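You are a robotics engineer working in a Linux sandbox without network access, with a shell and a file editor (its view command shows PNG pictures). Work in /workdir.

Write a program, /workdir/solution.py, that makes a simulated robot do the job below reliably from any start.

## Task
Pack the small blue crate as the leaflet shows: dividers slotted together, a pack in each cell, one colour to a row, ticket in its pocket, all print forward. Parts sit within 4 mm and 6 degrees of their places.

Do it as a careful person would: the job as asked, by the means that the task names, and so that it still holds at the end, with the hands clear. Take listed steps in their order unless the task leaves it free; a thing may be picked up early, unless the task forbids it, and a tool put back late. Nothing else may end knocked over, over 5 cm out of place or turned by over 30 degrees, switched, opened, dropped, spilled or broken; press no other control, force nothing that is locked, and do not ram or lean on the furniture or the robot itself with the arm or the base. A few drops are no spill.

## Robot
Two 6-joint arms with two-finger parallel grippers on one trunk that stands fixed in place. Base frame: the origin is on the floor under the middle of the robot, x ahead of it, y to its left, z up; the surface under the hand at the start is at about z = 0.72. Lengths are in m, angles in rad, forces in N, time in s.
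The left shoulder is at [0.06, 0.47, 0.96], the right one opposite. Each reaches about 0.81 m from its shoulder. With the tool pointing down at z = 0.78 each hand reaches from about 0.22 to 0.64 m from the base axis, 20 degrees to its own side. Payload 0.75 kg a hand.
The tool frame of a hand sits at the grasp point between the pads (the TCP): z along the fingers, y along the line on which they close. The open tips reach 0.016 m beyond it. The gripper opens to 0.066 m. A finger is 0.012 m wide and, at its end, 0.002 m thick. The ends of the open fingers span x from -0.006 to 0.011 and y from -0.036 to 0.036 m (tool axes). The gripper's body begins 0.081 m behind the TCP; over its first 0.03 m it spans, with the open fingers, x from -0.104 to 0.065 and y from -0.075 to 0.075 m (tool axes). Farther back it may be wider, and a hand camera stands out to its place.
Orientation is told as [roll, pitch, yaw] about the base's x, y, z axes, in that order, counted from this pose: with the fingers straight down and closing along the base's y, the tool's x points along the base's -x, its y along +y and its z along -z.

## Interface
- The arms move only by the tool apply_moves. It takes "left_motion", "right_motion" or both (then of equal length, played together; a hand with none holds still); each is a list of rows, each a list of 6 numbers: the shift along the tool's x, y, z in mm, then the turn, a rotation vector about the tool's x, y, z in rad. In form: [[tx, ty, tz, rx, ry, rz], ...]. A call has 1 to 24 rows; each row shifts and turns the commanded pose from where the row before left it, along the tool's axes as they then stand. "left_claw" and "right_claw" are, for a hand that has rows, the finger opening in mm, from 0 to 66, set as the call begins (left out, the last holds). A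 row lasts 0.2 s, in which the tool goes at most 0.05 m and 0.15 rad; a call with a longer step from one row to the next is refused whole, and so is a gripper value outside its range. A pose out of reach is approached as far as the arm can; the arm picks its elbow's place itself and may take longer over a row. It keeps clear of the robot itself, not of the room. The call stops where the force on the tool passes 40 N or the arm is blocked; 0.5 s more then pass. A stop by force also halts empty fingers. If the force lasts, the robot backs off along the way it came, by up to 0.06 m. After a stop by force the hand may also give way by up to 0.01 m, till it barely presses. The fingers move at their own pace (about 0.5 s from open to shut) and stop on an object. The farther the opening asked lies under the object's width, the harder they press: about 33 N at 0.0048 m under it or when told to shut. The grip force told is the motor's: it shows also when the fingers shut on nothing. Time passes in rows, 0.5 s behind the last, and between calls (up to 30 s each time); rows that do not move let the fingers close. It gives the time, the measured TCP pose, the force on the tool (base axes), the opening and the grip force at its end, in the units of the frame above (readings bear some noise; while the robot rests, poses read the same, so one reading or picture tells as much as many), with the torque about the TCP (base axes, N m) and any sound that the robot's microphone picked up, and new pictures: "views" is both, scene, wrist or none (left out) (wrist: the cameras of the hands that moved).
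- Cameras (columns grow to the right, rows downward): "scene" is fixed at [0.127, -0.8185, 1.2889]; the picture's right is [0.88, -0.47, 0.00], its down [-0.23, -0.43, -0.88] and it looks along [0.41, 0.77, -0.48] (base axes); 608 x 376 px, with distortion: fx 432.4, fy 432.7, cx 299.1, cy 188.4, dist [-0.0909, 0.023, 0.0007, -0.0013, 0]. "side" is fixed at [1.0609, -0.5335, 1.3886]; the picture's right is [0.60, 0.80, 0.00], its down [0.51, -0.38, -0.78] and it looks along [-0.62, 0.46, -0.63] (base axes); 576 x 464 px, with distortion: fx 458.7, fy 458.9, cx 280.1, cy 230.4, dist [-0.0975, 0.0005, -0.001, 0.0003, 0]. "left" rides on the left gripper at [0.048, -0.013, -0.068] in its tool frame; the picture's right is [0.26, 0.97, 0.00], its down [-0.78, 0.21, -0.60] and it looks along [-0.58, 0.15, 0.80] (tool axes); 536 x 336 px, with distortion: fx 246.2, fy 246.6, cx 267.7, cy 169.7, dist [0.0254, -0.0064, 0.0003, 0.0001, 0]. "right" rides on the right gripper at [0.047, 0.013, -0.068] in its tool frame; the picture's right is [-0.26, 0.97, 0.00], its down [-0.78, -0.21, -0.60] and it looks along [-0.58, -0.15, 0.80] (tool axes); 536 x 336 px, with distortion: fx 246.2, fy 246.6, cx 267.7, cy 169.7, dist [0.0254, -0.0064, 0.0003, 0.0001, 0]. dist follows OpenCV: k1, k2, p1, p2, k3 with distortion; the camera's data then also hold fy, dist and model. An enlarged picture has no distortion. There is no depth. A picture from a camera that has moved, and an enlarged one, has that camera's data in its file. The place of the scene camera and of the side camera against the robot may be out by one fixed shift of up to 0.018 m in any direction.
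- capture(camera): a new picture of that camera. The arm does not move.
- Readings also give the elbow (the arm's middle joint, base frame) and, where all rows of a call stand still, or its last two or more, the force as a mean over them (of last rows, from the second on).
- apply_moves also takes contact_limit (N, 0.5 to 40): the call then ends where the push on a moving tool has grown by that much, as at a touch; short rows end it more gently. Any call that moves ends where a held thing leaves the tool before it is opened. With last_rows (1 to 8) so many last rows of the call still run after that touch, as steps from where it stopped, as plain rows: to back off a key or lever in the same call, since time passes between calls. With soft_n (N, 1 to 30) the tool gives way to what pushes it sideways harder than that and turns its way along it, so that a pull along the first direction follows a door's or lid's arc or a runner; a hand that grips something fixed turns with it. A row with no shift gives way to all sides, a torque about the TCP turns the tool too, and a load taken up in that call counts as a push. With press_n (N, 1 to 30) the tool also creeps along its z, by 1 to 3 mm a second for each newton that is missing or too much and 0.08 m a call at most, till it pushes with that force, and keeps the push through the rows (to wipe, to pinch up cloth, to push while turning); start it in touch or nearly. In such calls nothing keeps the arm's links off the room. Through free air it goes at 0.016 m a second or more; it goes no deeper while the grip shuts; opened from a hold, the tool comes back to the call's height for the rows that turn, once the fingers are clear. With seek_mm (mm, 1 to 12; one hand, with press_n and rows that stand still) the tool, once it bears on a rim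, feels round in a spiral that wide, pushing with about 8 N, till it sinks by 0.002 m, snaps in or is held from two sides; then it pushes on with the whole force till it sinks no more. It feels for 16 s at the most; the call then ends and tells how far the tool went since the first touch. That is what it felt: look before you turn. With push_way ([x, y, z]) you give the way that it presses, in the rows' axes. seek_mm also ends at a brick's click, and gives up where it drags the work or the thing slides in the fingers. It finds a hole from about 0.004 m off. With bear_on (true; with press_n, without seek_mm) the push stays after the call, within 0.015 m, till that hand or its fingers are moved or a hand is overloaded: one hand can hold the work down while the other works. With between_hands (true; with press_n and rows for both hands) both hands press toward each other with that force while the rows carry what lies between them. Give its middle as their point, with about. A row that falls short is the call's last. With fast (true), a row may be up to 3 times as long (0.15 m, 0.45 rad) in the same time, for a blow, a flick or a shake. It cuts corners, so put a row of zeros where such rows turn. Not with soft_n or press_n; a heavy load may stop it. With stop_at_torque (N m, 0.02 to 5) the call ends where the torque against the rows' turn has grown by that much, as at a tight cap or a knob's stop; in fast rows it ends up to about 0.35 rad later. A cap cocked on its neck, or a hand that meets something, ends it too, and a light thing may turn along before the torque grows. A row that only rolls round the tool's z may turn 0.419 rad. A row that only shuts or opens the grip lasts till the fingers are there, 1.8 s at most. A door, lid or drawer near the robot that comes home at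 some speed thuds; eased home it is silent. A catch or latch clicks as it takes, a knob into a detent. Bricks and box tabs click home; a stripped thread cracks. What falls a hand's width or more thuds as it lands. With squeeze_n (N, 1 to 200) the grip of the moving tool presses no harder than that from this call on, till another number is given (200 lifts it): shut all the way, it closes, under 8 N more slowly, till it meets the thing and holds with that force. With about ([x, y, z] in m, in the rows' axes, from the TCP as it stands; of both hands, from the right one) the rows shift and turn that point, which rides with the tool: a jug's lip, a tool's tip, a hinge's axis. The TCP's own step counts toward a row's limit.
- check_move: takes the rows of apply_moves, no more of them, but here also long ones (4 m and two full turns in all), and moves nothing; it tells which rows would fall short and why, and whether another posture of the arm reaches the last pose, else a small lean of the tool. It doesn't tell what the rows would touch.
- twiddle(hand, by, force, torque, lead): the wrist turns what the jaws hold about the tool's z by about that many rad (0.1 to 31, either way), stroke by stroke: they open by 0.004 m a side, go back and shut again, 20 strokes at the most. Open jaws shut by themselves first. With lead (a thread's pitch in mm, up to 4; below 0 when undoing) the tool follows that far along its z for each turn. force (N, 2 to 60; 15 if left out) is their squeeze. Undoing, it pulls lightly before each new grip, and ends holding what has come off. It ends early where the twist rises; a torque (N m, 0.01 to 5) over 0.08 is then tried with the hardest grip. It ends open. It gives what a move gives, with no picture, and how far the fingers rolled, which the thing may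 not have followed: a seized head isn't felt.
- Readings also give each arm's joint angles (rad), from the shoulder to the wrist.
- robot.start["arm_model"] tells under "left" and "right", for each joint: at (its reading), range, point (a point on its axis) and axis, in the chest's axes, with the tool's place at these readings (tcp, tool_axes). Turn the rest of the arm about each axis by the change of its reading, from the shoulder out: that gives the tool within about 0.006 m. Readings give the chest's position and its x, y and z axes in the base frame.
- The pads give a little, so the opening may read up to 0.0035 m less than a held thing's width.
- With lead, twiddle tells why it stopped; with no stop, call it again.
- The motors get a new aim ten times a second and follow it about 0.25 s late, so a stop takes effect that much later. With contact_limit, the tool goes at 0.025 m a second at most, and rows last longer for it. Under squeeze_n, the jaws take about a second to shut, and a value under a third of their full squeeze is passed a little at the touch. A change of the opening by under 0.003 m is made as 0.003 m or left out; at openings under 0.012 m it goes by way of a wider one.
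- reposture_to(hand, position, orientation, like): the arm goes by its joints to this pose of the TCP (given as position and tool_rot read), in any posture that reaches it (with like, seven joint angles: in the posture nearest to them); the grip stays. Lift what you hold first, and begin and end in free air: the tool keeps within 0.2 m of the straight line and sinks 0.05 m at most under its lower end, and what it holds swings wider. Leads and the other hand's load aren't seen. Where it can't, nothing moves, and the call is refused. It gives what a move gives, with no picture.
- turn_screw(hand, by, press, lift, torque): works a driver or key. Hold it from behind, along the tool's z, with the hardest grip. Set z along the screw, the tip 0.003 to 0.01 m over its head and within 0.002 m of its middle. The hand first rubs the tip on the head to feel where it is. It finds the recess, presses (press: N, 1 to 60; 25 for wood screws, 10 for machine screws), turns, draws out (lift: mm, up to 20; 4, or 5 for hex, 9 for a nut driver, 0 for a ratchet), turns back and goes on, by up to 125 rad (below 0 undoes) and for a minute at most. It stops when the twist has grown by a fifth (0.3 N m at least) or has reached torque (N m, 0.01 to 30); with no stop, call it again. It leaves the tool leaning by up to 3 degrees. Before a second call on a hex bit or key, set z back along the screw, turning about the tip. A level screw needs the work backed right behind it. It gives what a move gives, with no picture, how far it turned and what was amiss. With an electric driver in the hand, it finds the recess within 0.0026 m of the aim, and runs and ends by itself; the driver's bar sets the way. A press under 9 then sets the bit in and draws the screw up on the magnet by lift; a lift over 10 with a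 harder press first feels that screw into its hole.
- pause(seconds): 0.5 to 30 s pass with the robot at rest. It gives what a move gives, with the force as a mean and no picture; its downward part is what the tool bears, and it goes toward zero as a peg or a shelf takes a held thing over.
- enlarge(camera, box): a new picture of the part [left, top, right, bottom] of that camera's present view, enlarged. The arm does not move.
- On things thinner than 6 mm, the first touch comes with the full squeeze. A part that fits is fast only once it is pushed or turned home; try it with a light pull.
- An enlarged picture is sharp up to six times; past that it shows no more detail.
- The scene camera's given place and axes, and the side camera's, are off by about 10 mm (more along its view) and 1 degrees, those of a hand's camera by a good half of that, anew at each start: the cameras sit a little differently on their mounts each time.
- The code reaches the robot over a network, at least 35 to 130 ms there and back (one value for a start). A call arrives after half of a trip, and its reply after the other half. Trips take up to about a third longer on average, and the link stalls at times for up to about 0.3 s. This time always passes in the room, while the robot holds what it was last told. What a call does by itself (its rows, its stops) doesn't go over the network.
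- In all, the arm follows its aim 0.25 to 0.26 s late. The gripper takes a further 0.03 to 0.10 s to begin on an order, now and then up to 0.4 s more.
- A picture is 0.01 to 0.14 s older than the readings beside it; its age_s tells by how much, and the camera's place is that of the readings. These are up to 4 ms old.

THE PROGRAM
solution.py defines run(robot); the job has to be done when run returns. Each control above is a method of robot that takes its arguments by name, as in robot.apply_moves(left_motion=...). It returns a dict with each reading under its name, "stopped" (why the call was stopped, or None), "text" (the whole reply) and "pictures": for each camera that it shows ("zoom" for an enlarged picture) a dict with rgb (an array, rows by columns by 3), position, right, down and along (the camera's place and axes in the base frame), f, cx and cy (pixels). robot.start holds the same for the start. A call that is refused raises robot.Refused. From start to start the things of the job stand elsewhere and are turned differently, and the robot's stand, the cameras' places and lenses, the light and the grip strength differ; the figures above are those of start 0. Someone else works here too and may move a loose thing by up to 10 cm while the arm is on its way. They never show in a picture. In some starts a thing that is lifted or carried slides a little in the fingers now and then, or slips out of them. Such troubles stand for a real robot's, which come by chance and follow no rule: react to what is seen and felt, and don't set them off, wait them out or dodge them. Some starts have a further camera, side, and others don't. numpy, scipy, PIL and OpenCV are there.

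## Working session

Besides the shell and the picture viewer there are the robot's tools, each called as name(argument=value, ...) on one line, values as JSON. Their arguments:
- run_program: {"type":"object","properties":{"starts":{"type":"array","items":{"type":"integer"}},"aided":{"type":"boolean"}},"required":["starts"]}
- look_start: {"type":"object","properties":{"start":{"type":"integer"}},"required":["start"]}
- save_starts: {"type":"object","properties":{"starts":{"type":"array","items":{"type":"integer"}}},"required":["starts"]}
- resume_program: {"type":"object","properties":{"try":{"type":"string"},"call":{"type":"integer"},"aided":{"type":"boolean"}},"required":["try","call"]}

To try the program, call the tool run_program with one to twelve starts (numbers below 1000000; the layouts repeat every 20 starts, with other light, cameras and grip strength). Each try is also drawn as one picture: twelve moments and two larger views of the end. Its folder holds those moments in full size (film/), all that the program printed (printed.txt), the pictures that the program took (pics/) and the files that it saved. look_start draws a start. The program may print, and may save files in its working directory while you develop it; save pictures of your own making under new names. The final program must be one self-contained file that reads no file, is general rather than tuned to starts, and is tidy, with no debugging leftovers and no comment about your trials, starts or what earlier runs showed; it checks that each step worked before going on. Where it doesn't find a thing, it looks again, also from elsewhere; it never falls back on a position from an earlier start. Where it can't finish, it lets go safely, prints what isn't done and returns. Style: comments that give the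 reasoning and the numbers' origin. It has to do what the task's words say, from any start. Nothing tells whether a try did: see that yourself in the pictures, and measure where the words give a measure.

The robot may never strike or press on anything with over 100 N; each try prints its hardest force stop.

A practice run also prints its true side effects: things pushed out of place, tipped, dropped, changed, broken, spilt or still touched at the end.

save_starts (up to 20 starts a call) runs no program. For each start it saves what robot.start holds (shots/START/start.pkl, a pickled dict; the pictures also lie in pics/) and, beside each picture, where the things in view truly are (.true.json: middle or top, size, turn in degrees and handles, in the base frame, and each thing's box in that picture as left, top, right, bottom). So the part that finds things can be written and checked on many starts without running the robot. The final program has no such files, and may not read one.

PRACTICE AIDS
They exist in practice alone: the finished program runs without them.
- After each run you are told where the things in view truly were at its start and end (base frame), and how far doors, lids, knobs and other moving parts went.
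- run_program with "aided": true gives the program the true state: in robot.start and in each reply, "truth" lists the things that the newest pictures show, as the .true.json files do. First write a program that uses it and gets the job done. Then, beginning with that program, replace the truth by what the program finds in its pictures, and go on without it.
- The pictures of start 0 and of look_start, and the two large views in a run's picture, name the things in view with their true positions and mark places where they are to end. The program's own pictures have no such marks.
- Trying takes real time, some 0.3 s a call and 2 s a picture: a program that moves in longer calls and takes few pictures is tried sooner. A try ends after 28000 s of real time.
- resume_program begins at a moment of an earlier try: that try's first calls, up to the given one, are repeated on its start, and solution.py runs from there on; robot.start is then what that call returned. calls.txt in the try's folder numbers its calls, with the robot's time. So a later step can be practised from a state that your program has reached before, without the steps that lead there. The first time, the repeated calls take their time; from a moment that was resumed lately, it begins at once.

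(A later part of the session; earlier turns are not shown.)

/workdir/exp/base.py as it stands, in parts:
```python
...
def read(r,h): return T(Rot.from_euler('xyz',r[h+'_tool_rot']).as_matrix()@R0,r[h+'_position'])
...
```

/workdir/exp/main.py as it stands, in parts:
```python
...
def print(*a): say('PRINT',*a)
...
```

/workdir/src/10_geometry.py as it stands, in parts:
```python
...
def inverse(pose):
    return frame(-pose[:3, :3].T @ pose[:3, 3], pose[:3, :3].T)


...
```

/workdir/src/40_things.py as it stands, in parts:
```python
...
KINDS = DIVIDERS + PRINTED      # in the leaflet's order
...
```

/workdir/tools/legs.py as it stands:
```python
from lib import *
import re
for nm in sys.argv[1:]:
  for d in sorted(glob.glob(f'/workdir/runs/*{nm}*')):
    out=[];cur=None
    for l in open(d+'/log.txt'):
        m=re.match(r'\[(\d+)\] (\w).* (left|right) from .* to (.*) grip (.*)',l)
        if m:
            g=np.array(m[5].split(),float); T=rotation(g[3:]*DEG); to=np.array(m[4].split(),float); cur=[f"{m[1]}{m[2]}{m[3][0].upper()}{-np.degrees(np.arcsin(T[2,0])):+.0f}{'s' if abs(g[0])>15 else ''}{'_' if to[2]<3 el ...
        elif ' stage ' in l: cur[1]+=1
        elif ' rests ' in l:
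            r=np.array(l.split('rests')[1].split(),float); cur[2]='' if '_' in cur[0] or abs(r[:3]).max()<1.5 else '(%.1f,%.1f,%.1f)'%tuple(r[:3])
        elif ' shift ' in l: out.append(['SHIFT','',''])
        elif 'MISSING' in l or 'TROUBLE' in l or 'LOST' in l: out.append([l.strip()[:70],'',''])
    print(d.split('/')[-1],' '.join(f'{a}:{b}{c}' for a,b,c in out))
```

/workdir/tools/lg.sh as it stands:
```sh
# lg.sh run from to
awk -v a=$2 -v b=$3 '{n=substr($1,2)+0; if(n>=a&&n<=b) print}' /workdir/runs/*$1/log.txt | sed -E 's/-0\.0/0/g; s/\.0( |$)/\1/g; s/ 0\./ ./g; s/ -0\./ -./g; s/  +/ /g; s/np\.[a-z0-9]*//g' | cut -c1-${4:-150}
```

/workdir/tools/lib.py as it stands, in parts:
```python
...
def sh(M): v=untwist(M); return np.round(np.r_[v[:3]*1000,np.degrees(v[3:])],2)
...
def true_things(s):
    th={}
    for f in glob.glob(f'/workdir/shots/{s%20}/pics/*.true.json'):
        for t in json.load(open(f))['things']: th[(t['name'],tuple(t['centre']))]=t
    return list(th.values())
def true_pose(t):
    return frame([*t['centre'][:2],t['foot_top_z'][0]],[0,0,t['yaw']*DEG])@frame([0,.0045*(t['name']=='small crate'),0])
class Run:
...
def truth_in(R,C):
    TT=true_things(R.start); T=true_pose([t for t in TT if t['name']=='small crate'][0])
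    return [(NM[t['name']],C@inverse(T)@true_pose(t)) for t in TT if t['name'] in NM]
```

run_program(starts=[141,142,143,145,146,147,149,150,152,153])

```text
start 141: the program ran to its end; ended at 1324 s after 885 calls; force stops 0; side effects: none; picture: runs/015_start141/film.png
truly, at the start (base frame, m): small crate middle [0.419, -0.106, 0.764], turned -9.0 degrees; long divider middle [0.453, -0.311, 0.765], turned 19.0 degrees; short divider middle [0.48, -0.387, 0.765], turned 19.0 degrees; long divider middle [0.467, -0.349, 0.765], turned 19.0 degrees; short divider middle [0.493, -0.424, 0.765], turned 19.0 degrees; order ticket middle [0.507, -0.463, 0.766], turned 19.0 degrees; garlic pack middle [0.396, 0.26, 0.794], turned -82.0 degrees; garlic pack middle [0.49, 0.167, 0.794], turned -81.0 degrees; garlic pack middle [0.301, 0.352, 0.794], turned -84.0 degrees; salted pack middle [0.455, 0.378, 0.794], turned -78.0 degrees; salted pack middle [0.336, 0.141, 0.794], turned -79.0 degrees; salted pack middle [0.378, 0.365, 0.794], turned -81.0 degrees; chilli pack middle [0.319, 0.247, 0.794], turned -78.0 degrees; chilli pack middle [0.413, 0.154, 0.794], turned -84.0 degrees; chilli pack middle [0.473, 0.272, 0.794], turned -79.0 degrees; flavour tray middle [0.396, 0.26, 0.727], turned -81.0 degrees
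truly, at the end (base frame, m): small crate middle [0.42, -0.103, 0.764], turned -9.0 degrees; long divider middle [0.417, -0.123, 0.761], turned -9.0 degrees; short divider middle [0.467, -0.104, 0.761], turned 81.0 degrees; long divider middle [0.425, -0.072, 0.761], turned -9.0 degrees; short divider middle [0.375, -0.091, 0.761], turned 81.0 degrees; order ticket middle [0.407, -0.183, 0.796], turned -9.0 degrees; garlic pack middle [0.52, -0.063, 0.794], turned -9.0 degrees; garlic pack middle [0.337, -0.034, 0.794], turned -9.0 degrees; garlic pack middle [0.428, -0.048, 0.794], turned -9.0 degrees; salted pack middle [0.329, -0.085, 0.794], turned -9.0 degrees; salted pack middle [0.51, -0.111, 0.794], turned -9.0 degrees; salted pack middle [0.42, -0.098, 0.794], turned -9.0 degrees; chilli pack middle [0.412, -0.149, 0.794], turned -9.0 degrees; chilli pack middle [0.504, -0.161, 0.794], turned -8.0 degrees; chilli pack middle [0.32, -0.135, 0.794], turned -9.0 degrees; bench scale power button middle [0.524, 0.558, 0.747], slid to -0.0 (shut 0.0, open 0.002)
truly, parts that move: bench scale power button slides from 0 (shut) to 2 (open) mm: -0 at the start, -0 to -0 on the way, -0 at the end; bench scale tare button slides from 0 (shut) to 2 (open) mm: -0 at the start, -0 to -0 on the way, -0 at the end
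[885] PRINT The crate is packed.

start 142: the program ran to its end; ended at 1256 s after 861 calls; force stops 0; side effects: none; picture: runs/015_start142/film.png
truly, at the start (base frame, m): small crate middle [0.424, -0.075, 0.764], turned -25.0 degrees; long divider middle [0.465, -0.267, 0.765], turned 9.0 degrees; short divider middle [0.477, -0.346, 0.765], turned 9.0 degrees; long divider middle [0.471, -0.307, 0.765], turned 9.0 degrees; short divider middle [0.483, -0.386, 0.765], turned 9.0 degrees; order ticket middle [0.49, -0.426, 0.766], turned 9.0 degrees; garlic pack middle [0.394, 0.276, 0.794], turned -85.0 degrees; garlic pack middle [0.484, 0.179, 0.794], turned -83.0 degrees; garlic pack middle [0.304, 0.373, 0.794], turned -86.0 degrees; salted pack middle [0.459, 0.391, 0.794], turned -80.0 degrees; salted pack middle [0.329, 0.161, 0.794], turned -82.0 degrees; salted pack middle [0.382, 0.382, 0.794], turned -83.0 degrees; chilli pack middle [0.317, 0.267, 0.794], turned -80.0 degrees; chilli pack middle [0.406, 0.17, 0.794], turned -86.0 degrees; chilli pack middle [0.471, 0.285, 0.794], turned -82.0 degrees; flavour tray middle [0.394, 0.276, 0.727], turned -83.0 degrees
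truly, at the end (base frame, m): small crate middle [0.417, -0.082, 0.764], turned -25.0 degrees; long divider middle [0.408, -0.101, 0.761], turned -25.0 degrees; short divider middle [0.46, -0.098, 0.761], turned -115.0 degrees; long divider middle [0.429, -0.055, 0.761], turned 155.0 degrees; short divider middle [0.377, -0.059, 0.761], turned 65.0 degrees; order ticket middle [0.382, -0.158, 0.796], turned -25.0 degrees; garlic pack middle [0.44, -0.034, 0.794], turned -25.0 degrees; garlic pack middle [0.357, 0.006, 0.794], turned -25.0 degrees; garlic pack middle [0.523, -0.071, 0.794], turned -25.0 degrees; salted pack middle [0.336, -0.04, 0.794], turned -25.0 degrees; salted pack middle [0.501, -0.117, 0.794], turned -25.0 degrees; salted pack middle [0.419, -0.08, 0.794], turned -25.0 degrees; chilli pack middle [0.48, -0.164, 0.794], turned -25.0 degrees; chilli pack middle [0.396, -0.125, 0.794], turned -25.0 degrees; chilli pack middle [0.314, -0.088, 0.794], turned -25.0 degrees; bench scale tare button middle [0.524, 0.579, 0.747], slid to -0.0 (shut 0.0, open 0.002)
truly, parts that move: bench scale tare button slides from 0 (shut) to 2 (open) mm: -0 at the start, -0 to -0 on the way, -0 at the end
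[861] PRINT The crate is packed.

start 143: the program ran to its end; ended at 1408 s after 937 calls; force stops 0; side effects: none; picture: runs/015_start143/film.png
truly, at the start (base frame, m): small crate middle [0.553, 0.045, 0.764], turned -83.0 degrees; long divider middle [0.526, -0.178, 0.765], turned 5.0 degrees; short divider middle [0.532, -0.258, 0.765], turned 5.0 degrees; long divider middle [0.529, -0.218, 0.765], turned 5.0 degrees; short divider middle [0.536, -0.297, 0.765], turned 5.0 degrees; order ticket middle [0.539, -0.338, 0.766], turned 5.0 degrees; garlic pack middle [0.481, 0.4, 0.794], turned -73.0 degrees; garlic pack middle [0.588, 0.323, 0.794], turned -72.0 degrees; garlic pack middle [0.373, 0.477, 0.794], turned -75.0 degrees; salted pack middle [0.521, 0.526, 0.794], turned -69.0 degrees; salted pack middle [0.44, 0.274, 0.794], turned -70.0 degrees; salted pack middle [0.447, 0.502, 0.794], turned -72.0 degrees; chilli pack middle [0.407, 0.376, 0.794], turned -69.0 degrees; chilli pack middle [0.514, 0.299, 0.794], turned -75.0 degrees; chilli pack middle [0.555, 0.425, 0.794], turned -70.0 degrees; flavour tray middle [0.481, 0.4, 0.727], turned -72.0 degrees
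truly, at the end (base frame, m): small crate middle [0.435, -0.007, 0.764], turned -83.0 degrees; long divider middle [0.465, -0.003, 0.761], turned 97.0 degrees; short divider middle [0.434, 0.039, 0.761], turned 7.0 degrees; long divider middle [0.415, -0.009, 0.761], turned 97.0 degrees; short divider middle [0.446, -0.052, 0.761], turned 7.0 degrees; order ticket middle [0.354, -0.017, 0.796], turned -83.0 degrees; garlic pack middle [0.5, -0.09, 0.794], turned -83.0 degrees; garlic pack middle [0.489, -0.002, 0.794], turned -84.0 degrees; garlic pack middle [0.479, 0.092, 0.794], turned -83.0 degrees; salted pack middle [0.452, -0.097, 0.794], turned -83.0 degrees; salted pack middle [0.439, -0.006, 0.794], turned -83.0 degrees; salted pack middle [0.427, 0.085, 0.794], turned -83.0 degrees; chilli pack middle [0.401, -0.104, 0.794], turned -83.0 degrees; chilli pack middle [0.388, -0.012, 0.794], turned -83.0 degrees; chilli pack middle [0.377, 0.079, 0.794], turned -83.0 degrees; flavour tray middle [0.481, 0.4, 0.727], turned -72.0 degrees
truly, parts that move: bench scale tare button slides from 0 (shut) to 2 (open) mm: -0 at the start, -0 to -0 on the way, -0 at the end
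[937] PRINT The crate is packed.

start 145: the program ran to its end; ended at 1470 s after 942 calls; force stops 0; side effects: none; picture: runs/015_start145/film.png
truly, at the start (base frame, m): small crate middle [0.471, -0.201, 0.764], turned 4.0 degrees; long divider middle [0.512, -0.365, 0.765], turned -8.0 degrees; short divider middle [0.5, -0.444, 0.765], turned -8.0 degrees; long divider middle [0.506, -0.405, 0.765], turned -8.0 degrees; short divider middle [0.494, -0.484, 0.765], turned -8.0 degrees; order ticket middle [0.489, -0.524, 0.766], turned -8.0 degrees; garlic pack middle [0.438, 0.184, 0.794], turned -82.0 degrees; garlic pack middle [0.533, 0.092, 0.794], turned -80.0 degrees; garlic pack middle [0.342, 0.276, 0.794], turned -83.0 degrees; salted pack middle [0.496, 0.303, 0.794], turned -77.0 degrees; salted pack middle [0.379, 0.066, 0.794], turned -79.0 degrees; salted pack middle [0.419, 0.29, 0.794], turned -80.0 degrees; chilli pack middle [0.361, 0.171, 0.794], turned -77.0 degrees; chilli pack middle [0.456, 0.079, 0.794], turned -83.0 degrees; chilli pack middle [0.514, 0.198, 0.794], turned -79.0 degrees; flavour tray middle [0.438, 0.184, 0.727], turned -80.0 degrees
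truly, at the end (base frame, m): small crate middle [0.473, -0.2, 0.764], turned 4.0 degrees; long divider middle [0.471, -0.17, 0.761], turned -176.0 degrees; short divider middle [0.427, -0.2, 0.761], turned -86.0 degrees; long divider middle [0.475, -0.221, 0.761], turned -176.0 degrees; short divider middle [0.519, -0.192, 0.761], turned -86.0 degrees; order ticket middle [0.478, -0.282, 0.796], turned 4.0 degrees; garlic pack middle [0.56, -0.138, 0.794], turned 4.0 degrees; garlic pack middle [0.376, -0.154, 0.794], turned 4.0 degrees; garlic pack middle [0.469, -0.146, 0.794], turned 4.0 degrees; salted pack middle [0.38, -0.204, 0.794], turned 4.0 degrees; salted pack middle [0.566, -0.188, 0.794], turned 4.0 degrees; salted pack middle [0.474, -0.196, 0.794], turned 4.0 degrees; chilli pack middle [0.569, -0.238, 0.794], turned 4.0 degrees; chilli pack middle [0.384, -0.255, 0.794], turned 4.0 degrees; chilli pack middle [0.477, -0.246, 0.794], turned 4.0 degrees; stiff open pouch middle [0.575, 0.71, 0.815], turned -95.0 degrees
[942] PRINT The crate is packed.

start 146: the program ran to its end; ended at 1176 s after 769 calls; force stops 0; side effects: none; picture: runs/015_start146/film.png
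truly, at the start (base frame, m): small crate middle [0.413, -0.009, 0.764], turned -86.0 degrees; long divider middle [0.375, -0.233, 0.765], turned 7.0 degrees; short divider middle [0.385, -0.313, 0.765], turned 7.0 degrees; long divider middle [0.38, -0.273, 0.765], turned 7.0 degrees; short divider middle [0.389, -0.352, 0.765], turned 7.0 degrees; order ticket middle [0.395, -0.393, 0.766], turned 7.0 degrees; garlic pack middle [0.344, 0.326, 0.794], turned -85.0 degrees; garlic pack middle [0.434, 0.229, 0.794], turned -83.0 degrees; garlic pack middle [0.254, 0.423, 0.794], turned -86.0 degrees; salted pack middle [0.409, 0.441, 0.794], turned -80.0 degrees; salted pack middle [0.279, 0.211, 0.794], turned -82.0 degrees; salted pack middle [0.332, 0.432, 0.794], turned -83.0 degrees; chilli pack middle [0.267, 0.317, 0.794], turned -80.0 degrees; chilli pack middle [0.356, 0.22, 0.794], turned -86.0 degrees; chilli pack middle [0.421, 0.335, 0.794], turned -82.0 degrees; flavour tray middle [0.344, 0.326, 0.727], turned -83.0 degrees
truly, at the end (base frame, m): small crate middle [0.416, -0.004, 0.764], turned -86.0 degrees; long divider middle [0.396, -0.005, 0.761], turned -86.0 degrees; short divider middle [0.418, 0.043, 0.761], turned -176.0 degrees; long divider middle [0.446, -0.001, 0.761], turned -86.0 degrees; short divider middle [0.425, -0.049, 0.761], turned -176.0 degrees; order ticket middle [0.335, -0.01, 0.796], turned -86.0 degrees; garlic pack middle [0.471, 0.0, 0.794], turned -86.0 degrees; garlic pack middle [0.465, 0.094, 0.794], turned -85.0 degrees; garlic pack middle [0.479, -0.091, 0.794], turned -86.0 degrees; salted pack middle [0.425, -0.095, 0.794], turned -86.0 degrees; salted pack middle [0.414, 0.09, 0.794], turned -86.0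 degrees; salted pack middle [0.42, -0.004, 0.794], turned -86.0 degrees; chilli pack middle [0.369, -0.005, 0.794], turned -85.0 degrees; chilli pack middle [0.376, -0.099, 0.794], turned -86.0 degrees; chilli pack middle [0.363, 0.085, 0.794], turned -86.0 degrees; bench scale tare button middle [0.474, 0.629, 0.747], slid to -0.0 (shut 0.0, open 0.002)
truly, parts that move: bench scale tare button slides from 0 (shut) to 2 (open) mm: -0 at the start, -0 to -0 on the way, -0 at the end
[769] PRINT The crate is packed.

start 147: the program ran to its end; ended at 1502 s after 953 calls; force stops 0; side effects: none; picture: runs/015_start147/film.png
truly, at the start (base frame, m): small crate middle [0.414, -0.116, 0.764], turned 18.0 degrees; long divider middle [0.434, -0.322, 0.765], turned 6.0 degrees; short divider middle [0.443, -0.402, 0.765], turned 6.0 degrees; long divider middle [0.439, -0.362, 0.765], turned 6.0 degrees; short divider middle [0.448, -0.441, 0.765], turned 6.0 degrees; order ticket middle [0.452, -0.482, 0.766], turned 6.0 degrees; garlic pack middle [0.392, 0.239, 0.794], turned -84.0 degrees; garlic pack middle [0.483, 0.144, 0.794], turned -82.0 degrees; garlic pack middle [0.3, 0.335, 0.794], turned -85.0 degrees; salted pack middle [0.455, 0.356, 0.794], turned -79.0 degrees; salted pack middle [0.328, 0.123, 0.794], turned -81.0 degrees; salted pack middle [0.377, 0.345, 0.794], turned -82.0 degrees; chilli pack middle [0.314, 0.229, 0.794], turned -79.0 degrees; chilli pack middle [0.406, 0.133, 0.794], turned -85.0 degrees; chilli pack middle [0.469, 0.25, 0.794], turned -81.0 degrees; flavour tray middle [0.392, 0.239, 0.727], turned -82.0 degrees
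truly, at the end (base frame, m): small crate middle [0.409, -0.118, 0.764], turned 19.0 degrees; long divider middle [0.416, -0.139, 0.761], turned 19.0 degrees; short divider middle [0.364, -0.129, 0.761], turned 109.0 degrees; long divider middle [0.4, -0.09, 0.761], turned 19.0 degrees; short divider middle [0.451, -0.1, 0.761], turned -71.0 degrees; order ticket middle [0.435, -0.198, 0.796], turned 19.0 degrees; garlic pack middle [0.392, -0.065, 0.794], turned 19.0 degrees; garlic pack middle [0.304, -0.096, 0.794], turned 19.0 degrees; garlic pack middle [0.478, -0.035, 0.794], turned 19.0 degrees; salted pack middle [0.32, -0.144, 0.794], turned 19.0 degrees; salted pack middle [0.408, -0.115, 0.794], turned 19.0 degrees; salted pack middle [0.496, -0.084, 0.794], turned 19.0 degrees; chilli pack middle [0.512, -0.133, 0.794], turned 19.0 degrees; chilli pack middle [0.424, -0.162, 0.794], turned 19.0 degrees; chilli pack middle [0.337, -0.193, 0.794], turned 19.0 degrees; bench scale power button middle [0.524, 0.558, 0.747], slid to -0.0 (shut 0.0, open 0.002)
truly, parts that move: bench scale power button slides from 0 (shut) to 2 (open) mm: -0 at the start, -0 to -0 on the way, -0 at the end; bench scale tare button slides from 0 (shut) to 2 (open) mm: -0 at the start, -0 to -0 on the way, -0 at the end
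[953] PRINT The crate is packed.

start 149: the program ran to its end; ended at 1409 s after 918 calls; force stops 0; side effects: none; picture: runs/015_start149/film.png
truly, at the start (base frame, m): small crate middle [0.381, -0.146, 0.764], turned 166.0 degrees; long divider middle [0.374, -0.327, 0.765], turned 5.0 degrees; short divider middle [0.381, -0.406, 0.765], turned 5.0 degrees; long divider middle [0.378, -0.366, 0.765], turned 5.0 degrees; short divider middle [0.385, -0.446, 0.765], turned 5.0 degrees; order ticket middle [0.389, -0.487, 0.766], turned 5.0 degrees; garlic pack middle [0.344, 0.226, 0.794], turned -85.0 degrees; garlic pack middle [0.434, 0.129, 0.794], turned -83.0 degrees; garlic pack middle [0.254, 0.323, 0.794], turned -86.0 degrees; salted pack middle [0.409, 0.341, 0.794], turned -80.0 degrees; salted pack middle [0.279, 0.111, 0.794], turned -82.0 degrees; salted pack middle [0.332, 0.332, 0.794], turned -83.0 degrees; chilli pack middle [0.267, 0.217, 0.794], turned -80.0 degrees; chilli pack middle [0.356, 0.12, 0.794], turned -86.0 degrees; chilli pack middle [0.421, 0.235, 0.794], turned -82.0 degrees; flavour tray middle [0.344, 0.226, 0.727], turned -83.0 degrees
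truly, at the end (base frame, m): small crate middle [0.383, -0.143, 0.764], turned 166.0 degrees; long divider middle [0.388, -0.122, 0.761], turned 166.0 degrees; short divider middle [0.337, -0.135, 0.761], turned -104.0 degrees; long divider middle [0.375, -0.172, 0.761], turned 166.0 degrees; short divider middle [0.427, -0.158, 0.761], turned -104.0 degrees; order ticket middle [0.403, -0.061, 0.796], turned 166.0 degrees; garlic pack middle [0.369, -0.198, 0.794], turned 166.0 degrees; garlic pack middle [0.458, -0.219, 0.794], turned 166.0 degrees; garlic pack middle [0.281, -0.173, 0.794], turned 166.0 degrees; salted pack middle [0.293, -0.126, 0.794], turned 165.0 degrees; salted pack middle [0.472, -0.17, 0.794], turned 166.0 degrees; salted pack middle [0.382, -0.146, 0.794], turned 166.0 degrees; chilli pack middle [0.395, -0.097, 0.794], turned 166.0 degrees; chilli pack middle [0.482, -0.12, 0.794], turned 166.0 degrees; chilli pack middle [0.304, -0.076, 0.794], turned 166.0 degrees; divider stand middle [0.381, -0.408, 0.734], turned -85.0 degrees
truly, parts that move: bench scale power button slides from 0 (shut) to 2 (open) mm: -0 at the start, -0 to -0 on the way, -0 at the end; bench scale tare button slides from 0 (shut) to 2 (open) mm: -0 at the start, -0 to -0 on the way, -0 at the end
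[918] PRINT The crate is packed.

start 150: the program ran to its end; ended at 1407 s after 959 calls; force stops 0; side effects: none; picture: runs/015_start150/film.png
truly, at the start (base frame, m): small crate middle [0.381, 0.025, 0.764], turned 16.0 degrees; long divider middle [0.384, -0.172, 0.765], turned 13.0 degrees; short divider middle [0.402, -0.25, 0.765], turned 13.0 degrees; long divider middle [0.393, -0.211, 0.765], turned 13.0 degrees; short divider middle [0.411, -0.289, 0.765], turned 13.0 degrees; order ticket middle [0.42, -0.328, 0.766], turned 13.0 degrees; garlic pack middle [0.347, 0.413, 0.794], turned -80.0 degrees; garlic pack middle [0.445, 0.324, 0.794], turned -78.0 degrees; garlic pack middle [0.249, 0.502, 0.794], turned -81.0 degrees; salted pack middle [0.401, 0.534, 0.794], turned -75.0 degrees; salted pack middle [0.293, 0.292, 0.794], turned -77.0 degrees; salted pack middle [0.325, 0.518, 0.794], turned -78.0 degrees; chilli pack middle [0.271, 0.397, 0.794], turned -75.0 degrees; chilli pack middle [0.369, 0.308, 0.794], turned -81.0 degrees; chilli pack middle [0.423, 0.429, 0.794], turned -77.0 degrees; flavour tray middle [0.347, 0.413, 0.727], turned -78.0 degrees
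truly, at the end (base frame, m): small crate middle [0.368, 0.017, 0.764], turned 17.0 degrees; long divider middle [0.359, 0.046, 0.761], turned -163.0 degrees; short divider middle [0.411, 0.036, 0.761], turned -73.0 degrees; long divider middle [0.374, -0.003, 0.761], turned -163.0 degrees; short divider middle [0.322, 0.009, 0.761], turned -73.0 degrees; order ticket middle [0.392, -0.061, 0.796], turned 17.0 degrees; garlic pack middle [0.439, 0.098, 0.794], turned 17.0 degrees; garlic pack middle [0.265, 0.044, 0.794], turned 17.0 degrees; garlic pack middle [0.353, 0.07, 0.794], turned 17.0 degrees; salted pack middle [0.279, -0.004, 0.794], turned 17.0 degrees; salted pack middle [0.367, 0.023, 0.794], turned 17.0 degrees; salted pack middle [0.454, 0.047, 0.794], turned 17.0 degrees; chilli pack middle [0.293, -0.054, 0.794], turned 17.0 degrees; chilli pack middle [0.47, -0.001, 0.794], turned 17.0 degrees; chilli pack middle [0.382, -0.027, 0.794], turned 17.0 degrees; flavour tray middle [0.347, 0.413, 0.727], turned -78.0 degrees
truly, parts that move: bench scale tare button slides from 0 (shut) to 2 (open) mm: -0 at the start, -0 to -0 on the way, -0 at the end
[959] PRINT The crate is packed.

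start 152: the program ran to its end; ended at 1301 s after 858 calls; force stops 0; side effects: none; picture: runs/015_start152/film.png
truly, at the start (base frame, m): small crate middle [0.348, -0.026, 0.764], turned -174.0 degrees; long divider middle [0.365, -0.272, 0.765], turned 10.0 degrees; short divider middle [0.378, -0.351, 0.765], turned 10.0 degrees; long divider middle [0.371, -0.312, 0.765], turned 10.0 degrees; short divider middle [0.384, -0.39, 0.765], turned 10.0 degrees; order ticket middle [0.391, -0.431, 0.766], turned 10.0 degrees; garlic pack middle [0.336, 0.302, 0.794], turned -76.0 degrees; garlic pack middle [0.439, 0.22, 0.794], turned -74.0 degrees; garlic pack middle [0.232, 0.384, 0.794], turned -77.0 degrees; salted pack middle [0.382, 0.426, 0.794], turned -71.0 degrees; salted pack middle [0.289, 0.178, 0.794], turned -73.0 degrees; salted pack middle [0.307, 0.405, 0.794], turned -74.0 degrees; chilli pack middle [0.26, 0.281, 0.794], turned -71.0 degrees; chilli pack middle [0.364, 0.199, 0.794], turned -77.0 degrees; chilli pack middle [0.411, 0.323, 0.794], turned -73.0 degrees; flavour tray middle [0.336, 0.302, 0.727], turned -74.0 degrees
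truly, at the end (base frame, m): small crate middle [0.348, -0.023, 0.764], turned -174.0 degrees; long divider middle [0.351, -0.053, 0.761], turned -174.0 degrees; short divider middle [0.302, -0.032, 0.761], turned -84.0 degrees; long divider middle [0.346, -0.002, 0.761], turned -174.0 degrees; short divider middle [0.395, -0.023, 0.761], turned -84.0 degrees; order ticket middle [0.339, 0.06, 0.796], turned -174.0 degrees; garlic pack middle [0.354, -0.079, 0.794], turned -174.0 degrees; garlic pack middle [0.262, -0.088, 0.794], turned -174.0 degrees; garlic pack middle [0.445, -0.068, 0.794], turned -174.0 degrees; salted pack middle [0.258, -0.036, 0.794], turned -175.0 degrees; salted pack middle [0.348, -0.026, 0.794], turned -175.0 degrees; salted pack middle [0.441, -0.019, 0.794], turned -175.0 degrees; chilli pack middle [0.436, 0.032, 0.794], turned -174.0 degrees; chilli pack middle [0.345, 0.023, 0.794], turned -174.0 degrees; chilli pack middle [0.253, 0.014, 0.794], turned -174.0 degrees; bench scale tare button middle [0.474, 0.579, 0.747], slid to -0.0 (shut 0.0, open 0.002)
truly, parts that move: bench scale tare button slides from 0 (shut) to 2 (open) mm: -0 at the start, -0 to -0 on the way, -0 at the end
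[858] PRINT The crate is packed.

start 153: the program ran to its end; ended at 1573 s after 991 calls; force stops 0; side effects: none; picture: runs/015_start153/film.png
truly, at the start (base frame, m): small crate middle [0.418, -0.087, 0.764], turned -163.0 degrees; long divider middle [0.457, -0.276, 0.765], turned 1.0 degrees; short divider middle [0.459, -0.356, 0.765], turned 1.0 degrees; long divider middle [0.458, -0.316, 0.765], turned 1.0 degrees; short divider middle [0.459, -0.396, 0.765], turned 1.0 degrees; order ticket middle [0.46, -0.437, 0.766], turned 1.0 degrees; garlic pack middle [0.397, 0.309, 0.794], turned -81.0 degrees; garlic pack middle [0.493, 0.218, 0.794], turned -80.0 degrees; garlic pack middle [0.302, 0.401, 0.794], turned -83.0 degrees; salted pack middle [0.455, 0.428, 0.794], turned -77.0 degrees; salted pack middle [0.339, 0.19, 0.794], turned -78.0 degrees; salted pack middle [0.378, 0.415, 0.794], turned -80.0 degrees; chilli pack middle [0.32, 0.296, 0.794], turned -77.0 degrees; chilli pack middle [0.416, 0.204, 0.794], turned -83.0 degrees; chilli pack middle [0.474, 0.323, 0.794], turned -78.0 degrees; flavour tray middle [0.397, 0.309, 0.727], turned -80.0 degrees
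truly, at the end (base frame, m): small crate middle [0.418, -0.087, 0.764], turned -163.0 degrees; long divider middle [0.412, -0.068, 0.761], turned -163.0 degrees; short divider middle [0.375, -0.106, 0.761], turned 107.0 degrees; long divider middle [0.427, -0.116, 0.761], turned -163.0 degrees; short divider middle [0.464, -0.078, 0.761], turned -73.0 degrees; order ticket middle [0.394, -0.008, 0.796], turned -163.0 degrees; garlic pack middle [0.434, -0.141, 0.794], turned -163.0 degrees; garlic pack middle [0.523, -0.114, 0.794], turned -162.0 degrees; garlic pack middle [0.346, -0.168, 0.794], turned -162.0 degrees; salted pack middle [0.331, -0.12, 0.794], turned -162.0 degrees; salted pack middle [0.507, -0.064, 0.794], turned -162.0 degrees; salted pack middle [0.418, -0.093, 0.794], turned -162.0 degrees; chilli pack middle [0.492, -0.016, 0.794], turned -162.0 degrees; chilli pack middle [0.403, -0.043, 0.794], turned -162.0 degrees; chilli pack middle [0.315, -0.069, 0.794], turned -162.0 degrees; bench scale tare button middle [0.524, 0.579, 0.747], slid to -0.0 (shut 0.0, open 0.002)
truly, parts that move: bench scale tare button slides from 0 (shut) to 2 (open) mm: -0 at the start, -0 to -0 on the way, -0 at the end
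[991] PRINT The crate is packed.
```

```bash
cd /workdir/tools && cp -r ../src ../src_015 && python3 legs.py 015 | cut -c1-330; ls ../runs/015_start141; cat > judged.py <<'EOF'
import sys,glob,re,numpy as np
for nm in sys.argv[1:]:
  for d in sorted(glob.glob(f'/workdir/runs/*{nm}*')):
    L=open(d+'/log.txt').read().split('\n'); J=[float(re.search(r'judged [a-z ]+([\d.]+)',l)[1]) for l in L if 'judged' in l]
    P=[float(l.split('print')[1]) for l in L if 'inspected' in l]
    sl=[];last=None
    for l in L:
        if 'aloft grip' in l or '| grip' in l:
            g=np.array(l.split('grip')[1].split()[:6],float)
            if 'aloft' in l: last=np.zeros(6); lim=6
            else: lim=3
            if np.linalg.norm((g-last)[:3])>lim or abs(g-last)[4]>2: sl.append('%s%s(%.0f,%.0f,%.0f°)'%(l.split(']')[0][1:],'a'*(lim==6),*(g-last)[[0,2,4]]))
            last=g
    print(d[-3:],'side' if any(' side ' in l for l in L[:4]) else '-','worst %.2f end %.2f'%(max(J,default=0),max(J[-10:],default=0)),'print %.2f'%min(P,default=0),' '.join(sl))
EOF
python3 judged.py 015
```

```text
015_start141 [71] CRATE LOST [(np.float64(0.47), np.int64(199)), (np.float64(0.6), : 75lR:6 132lR:9 206sR:5 254sR:5 300gL_:1 325gR+24:3 364gL+36:3 403gL+12:4 448yL_:1 471yR+12:3 510yL_:1 536yR+12:4 580yL+24s:3 622rL_:1 643rR:4 687rL_:1 712rR:3 752rL_:1 776rR+12:3 814tR:6
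015_start142 75lR-12:10 171lR:7 241sR-12:5 289sR:6 347gL+48:3 389gL+24:3 428gL:3 465yL_:1 489yR+12:3 527yL+36:3 570yL+12:3 607rL_:1 630rR+12:3 673rL_:1 699rR+12:3 742rL+24:3 786tR:7
015_start143 SHIFT: SHIFT: 116lR+24:6 171lR+12:6 225sR-24:5 272sR+12:5 318gL+24s:4 366gL+24s:3 408gL+24s:1 433gL_:1 458gR-48s:3 496gL+12:3 539yL+24:3 583yL+24:1 615yL+36s:3 658yL:3 702rL+12:3 743rL:4 782rL+36:3 826tR:5 890yR:2
015_start145 75lR:6 128lR:8 192sR:5 245sR:5 291gL_:1 317gR+24:3 357gL_:1 380gR:3 423gL+24_:1 447gR:3 487yL_:1 513yR+12:3 551yL_:1 574yR:3 613yL_:1 636yR:3 683rL_:1 709rR+12:3 751rL_:1 774rR:3 814rL_:1 839rR:3 883tR:5
015_start146 74lR-12:6 130lR-12:7 194sR-24:5 252sR-12:5 303gL+24:4 349gL_:1 371gR-12:5 425gL+12:3 463yL+24:3 502yL:3 540yL+36:3 583rL+12:3 622rL:3 655rL+24s:3 693tR:6
015_start147 81lR:8 151lR:8 213sR-12:5 260sR:5 306gL_:1 332gR+24:3 370gL_:1 395gR:3 433gL_:1 457gR:3 496yL_:1 522yR+12:4 564yL_:1 590yR:3 630yL_:1 655yR:3 696rL_:1 722rR+12:3 763rL_:1 787rR:3 825rL_:1 849rR:3 892tR:5
015_start149 76lR:6 130lR:6 185sR:5 235sR:5 283gL_:1 309gR:3 345gL_:1 369gR:3 405gL_:1 429gR:3 466yR-24:3 506yL_:1 529yR:3 567yL_:1 593yR:3 629rR-36:3 670rL_:1 694rR:3 731rL-24:3 773tR:5 842tR:1 874tR:1
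015_start150 78lR-12:10 168lR-24:9 252sR-24:5 315sR-12:5 363gL:3 404gL:3 443gL:3 480yL+12:4 525yL:3 569yL:3 611rL_:1 636rR+24:3 680rL+36:5 750rL+24:5 822tR:7 899yL+24:2
015_start152 79lR:6 139lR:6 195sR-12:5 244sR:5 289gL_:1 314gR+12:3 354gL_:1 378gR+12:3 419gL_:1 443gR+12:3 487yL+36:4 541yL-24:4 587yL:3 629rL-12:3 669rL:3 709rL:3 749tR-12:5 812tL:1
015_start153 76lR:6 133lR:6 193sR-12:5 242sR:5 286gL_:1 309gR-12:3 351gL_:1 374gR:3 418gL_:1 442gR:3 488yL_:1 512yR-24:3 553yL_:1 577yR:3 617yL_:1 642yR:4 699rL_:1 723rR-24:3 767rL_:1 791rR+12:3 836rL_:1 860rR:4 917tR-12:6
calls.txt
dbg.pkl
film
film.png
log.txt
pics
printed.txt
solution.py
141 side worst 0.58 end 0.58 print 0.17 168(-0,-0,2°)
142 side worst 0.65 end 0.65 print 0.32 302a(-11,-0,0°)
143 side worst 0.90 end 0.60 print 0.08 184a(-8,-4,-0°) 332a(2,-2,-2°) 384(0,0,-3°) 842a(1,-9,-2°)
145 side worst 0.62 end 0.60 print 0.61 159(0,0,-2°)
146 side worst 0.68 end 0.68 print 0.34 207a(6,-3,-0°) 295(6,2,1°) 394(2,-5,1°)
147 side worst 0.46 end 0.46 print 0.59 179(-0,0,2°) 272a(-14,4,-0°)
149 side worst 0.80 end 0.50 print 0.17 
150 side worst 0.76 end 0.58 print 0.22 121(1,0,-2°) 135(1,-0,-2°)
152 side worst 0.78 end 0.41 print 0.00 209a(2,-6,-1°) 369a(0,-10,-1°) 768a(3,-5,-2°)
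153 side worst 0.51 end 0.51 print 0.30 
```

```bash
cd /workdir/tools && cat > moved.py <<'EOF'
from lib import *
for nm in sys.argv[1:]:
  for d in sorted(glob.glob(f'/workdir/runs/*{nm}*')):
    R=Run(d.split('/')[-1]); S=R.D['states'][0]; TT=true_things(R.start)
    T=true_pose([t for t in TT if t['name']=='small crate'][0]); tr=truth_in(R,S['crate'])
    e=[min(np.linalg.norm((p-q)[:2,3]) for kk,q in tr if kk is KINDS[k])*1000 for k,p,h in S['parts']]
    print(R.start,'crate',sh(inverse(T)@S['crate'])[[0,1,5]],'parts',len(e),'max %.0f'%max(e),R.D['cams'][-1])
EOF
python3 moved.py 015 014; sh lg.sh 015_start150 78 250 100; sh lg.sh 015_start149 773 918 100
```

```text
141 crate [ 3.48 -1.27  0.35] parts 14 max 6 side
142 crate [4.42 6.96 0.41] parts 14 max 3 side
143 crate [ 1.41  4.35 -0.42] parts 14 max 2 side
145 crate [-5.21  6.09  0.61] parts 14 max 2 side
146 crate [ 4.4   0.28 -1.02] parts 14 max 3 side
147 crate [ 9.53 -0.22  1.12] parts 14 max 4 side
149 crate [-5.14  0.02 -0.59] parts 14 max 3 side
150 crate [ 1.96 -0.08  0.39] parts 14 max 4 side
152 crate [ 1.76  2.82 -0.42] parts 14 max 2 side
153 crate [-8.54  1.03 -0.  ] parts 14 max 4 side
120 crate [ 2.19 -6.35 -0.13] parts 14 max 4 side
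123 crate [ 1.47  3.13 -0.35] parts 14 max 2 side
124 crate [ 4.22 -1.88 -0.23] parts 14 max 4 side
131 crate [3.44 1.31 0.11] parts 14 max 4 side
[78] long divider right from 393.4 -210.3 731.8 .1 -.2 12.9 to 0 -25.5 6 0 0 180 grip 2.1 0 57.8 0 -
[83] stands -.2 .1 .1 -.1 .3 0 .80 .53/41
[96] aloft grip 1.7 0 -.7 0 .6 0 .67 .48/527 .78/445 .74/1278 .80/810 .71/536
[103] stage 0 -.1 -1.4 .7 .2 .4 .3 | grip 1.7 0 -.8 0 .3 0 .69 .53/542 .79/398 .70/1050 .83/690 .67/
[108] stage 1 1.4 -1 .5 -.1 -.4 -.1 | grip 1.8 0 -1 0 .6 0 .68 .53/571 .79/388 .70/977 .81/710 .67/4
[113] stage 2 1.1 0 -.1 .1 0 .4 | grip 1.9 0 -.7 0 .6 0 .70 .54/583 .79/369 .72/930 .81/752 .65/479 
[121] stage 3 -1.1 -1.2 1.4 -.1 2.4 .2 | grip 2.5 0 -.7 0 -1.7 0 .66 .53/525 .81/363 .72/852 .78/739
[128] stage 2 1.2 0 -.3 .3 -.2 .1 | grip 2.4 0 -.8 0 -1.8 0 .70 .58/577 .80/376 .72/938 .81/753 .67/
[135] stage 3 -.1 0 -.6 .2 2.5 .1 | grip 3 0 -.9 0 -4.3 0 .68 .57/543 .83/361 .69/820 .79/751 .66/46
[143] stage 2 -.9 -.1 .7 .2 -.2 .2 | grip 3 0 -.8 0 -4.4 0 .68 .57/570 .81/393 .72/915 .80/739 .66/4
[149] stage 3 .5 0 -.5 .1 -.2 .2 | grip 2.6 0 -.3 0 -4.5 0 .67 .57/551 .82/365 .73/846 .79/760 .66/4
[154] stage 4 1.1 -.9 1.8 0 .1 -.1 | grip 3 0 -.9 0 -4.4 0 .71 .58/564 .80/329 .77/841 .77/766 .70/4
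[160] stage 5 .9 -.1 2.1 .1 0 .1 | grip 3 0 -.8 0 -4.3 0 .73 .45/330 .82/194 .76/1017 .72/656 .69/58
[167] stands .3 -.1 .1 0 0 0 .73 .47/408
[168] judged long divider .06 [ .7 -.1 .1 . -. .2]
[168] long divider right from 384.8 -172.3 727.6 .1 -.2 12.9 to 0 25.5 6 0 0 180 grip 4.1 0 57.1 0 -
[173] stands -1.4 .4 .1 0 .3 0 .80 .18/41
[186] aloft grip 1.1 0 3.4 0 .7 0 .72 .49/546 .62/250 .75/1054 .82/832 .63/646
[193] stage 0 -.6 1.8 -.3 .3 .3 .1 | grip 1.5 0 3.3 0 .5 0 .76 .57/611 .77/396 .72/724 .79/647 .61/4
[198] stage 1 1.2 -1.2 .9 0 .1 .3 | grip 1.6 0 3.2 0 .4 0 .75 .56/587 .78/382 .73/746 .78/606 .61/46
[209] stage 2 -.5 -.9 0 0 .4 0 | grip 1.5 0 3.3 0 .4 0 .73 .58/556 .83/394 .69/717 .79/546 .64/465 r
[216] stage 3 -.3 -.2 .8 -.3 2.2 .3 | grip 1.9 0 3.3 0 -1.6 0 .82 .63/604 .84/381 .71/735 .81/566 .6
[222] stage 2 -.9 -3 -1.4 .5 -.3 -.5 | grip 1.9 0 3.2 0 -1.7 0 .76 .59/594 .80/372 .72/738 .78/538 .
[228] stage 2 .9 0 .3 0 0 -.2 | grip 1.8 0 3.2 0 -1.7 0 .73 .61/567 .81/379 .73/780 .79/527 .64/467 
[234] stage 3 1.1 .5 .7 -.1 -.1 0 | grip 2 0 3.4 0 -1.7 0 .78 .58/572 .80/361 .73/748 .80/539 .65/47
[239] stage 4 -.5 -.4 2.7 .2 .3 .1 | grip 1.8 0 3.4 0 -1.6 0 .83 .63/500 .80/320 .74/809 .79/537 .64
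[244] stage 5 .7 -.1 2.1 -.2 -.1 .3 | grip 1.8 0 3.7 0 -1.3 0 .84 .51/372 .78/207 .73/862 .78/537 .6
[773] judged red pack .13 [0.2 .5 . .2 . . ]
[773] ticket right from 391.1 -487.6 727.2 -.1 .1 5.2 to 0 -87.7 40 0 0 0 grip 0 0 68 0 180 0
[779] stands 0 -3 .1 1.7 -.2 0 .64 .53/46
[789] aloft grip .8 0 .8 0 -.1 0 .75 .56/225 .73/142 .78/679 .84/738 .81/620
[796] stage 0 -.6 .7 -1.8 -.1 -.1 .1 | grip .8 0 -.2 0 0 0 .88 .45/161 .62/57 .76/656 .83/742 .80/61
[802] stage 1 1.2 -.5 -.6 .2 -.2 -.2 | grip -.1 0 .2 0 .1 0 .90 .74/142 .46/38 .78/663 .83/745 .79/6
[807] stage 2 -1.7 -.5 -2 .4 .2 -.4 | grip 0 0 .2 0 0 0 .96 .79/95 .29/20 .78/654 .82/741 .79/602 ro
[812] stage 3 -2 -.2 -2.5 .2 -.4 .1 | grip .1 0 -.1 0 .2 0 .93 .68/79 .36/21 .78/659 .83/745 .79/605
[819] stage 4 -.8 -.1 -1.3 .1 0 -.1 | grip -.1 0 -.3 0 .2 0 .95 .76/71 .40/19 .79/662 .82/745 .79/60
[826] stands .1 1.9 0 -1.4 .1 .1 .91 .71/93
[827] judged ticket .64 [-0.6 2.5 -. -1.3 . -. ]
[842] inspected .88 .80/529 print 1.05
[842] judged green pack .17 [-0.3 .3 .5 .2 . .1]
[842] inspected .91 .82/547 print 1.04
[842] judged green pack .38 [-0.3 1.4 .5 .2 -. .4]
[842] inspected .92 .87/461 print .22
[842] judged green pack .26 [-0.7 -.6 .5 .2 -.1 . ]
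[842] inspected .92 .83/514 print .56
[842] judged yellow pack .30 [-1.1 .1 .5 -. .1 -.3]
[842] inspected .94 .84/560 print 1.03
[842] judged yellow pack .28 [-0.4 -1. .4 -. . -. ]
[842] inspected .90 .82/443 print .71
[842] judged yellow pack .38 [-0.5 1.3 .5 . -.1 -.4]
[842] inspected .90 .79/513 print 1.04
[842] judged red pack .21 [-0.7 -.1 .4 .2 -. .1]
[842] inspected .92 .78/446 print .76
[842] judged red pack .28 [ 1.1 -.1 .3 .2 .2 .3]
[842] inspected .93 .85/471 print .70
[842] judged red pack .25 [ .4 .9 .3 .1 -. .2]
[842] inspected .73 .49/122 print .17
[842] judged ticket .75 [-0.5 3. .2 -.6 .1 . ]
[842] ticket right from 407.5 -65.5 760.3 -.2 -.9 165.6 to 0 -87.7 40 0 0 0 grip 0 0 72 0 180 0
[851] stands -.1 -1 -.2 -.7 0 0 .88 .64/92
[858] aloft grip .7 0 1.1 0 .3 0 .91 .58/58 .48/12 .80/676 .82/740 .80/612
[866] stage 4 -1.4 .3 .6 0 .1 0 | grip .1 0 1.1 0 .3 0 .95 .70/73 .46/18 .79/675 .83/751 .80/608 roo
[873] stands -.4 1.9 0 -.8 0 -.2 .89 .65/91
[874] judged ticket .80 [-1.5 2.8 . -.8 .1 -.2]
[874] ticket right from 408.9 -65.4 760 -.3 -1.2 165.4 to 0 -87.7 40 0 0 0 grip 0 0 72 0 180 0
[879] stands 0 -.4 0 -.3 -.1 .1 .89 .65/93
[887] aloft grip .4 0 1.3 0 .2 0 .94 .73/60 .58/11 .79/663 .82/743 .80/617
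[895] stage 4 -.1 -.7 .6 -.1 -.1 -.2 | grip .4 0 1.1 0 .3 0 .97 .76/75 .40/21 .78/649 .83/750 .79/60
[902] stands .1 -.4 .1 1.2 0 0 .88 .63/99
[903] judged ticket .46 [-0. -1.9 .1 1.1 -.1 -.2]
[918] inspected .88 .81/529 print 1.14
[918] judged green pack .20 [-0.3 .5 .5 .2 . .1]
[918] inspected .90 .81/545 print .98
[918] judged green pack .42 [-0.3 1.6 .5 .2 -. .5]
[918] inspected .92 .85/484 print .28
[918] judged green pack .25 [-0.8 -.4 .5 .2 -. .1]
[918] inspected .92 .82/515 print .59
[918] judged yellow pack .32 [-1.2 .1 .5 -. .1 -.3]
[918] inspected .94 .84/562 print 1.06
[918] judged yellow pack .26 [-0.4 -.8 .4 . . .1]
[918] inspected .91 .83/447 print .72
[918] judged yellow pack .42 [-0.5 1.5 .5 .1 -.1 -.3]
[918] inspected .90 .79/515 print 1.10
[918] judged red pack .28 [-1. -.2 .4 .2 . -.2]
[918] inspected .92 .78/444 print .74
[918] judged red pack .27 [1. . .4 .2 .1 .3]
[918] inspected .92 .82/468 print .62
[918] judged red pack .29 [0.1 1.1 .3 .1 .1 .1]
[918] inspected .74 .47/149 print .27
[918] judged ticket .50 [-0. -1.9 .4 .5 .2 -.1]
[918] PRINT The crate is packed.
```

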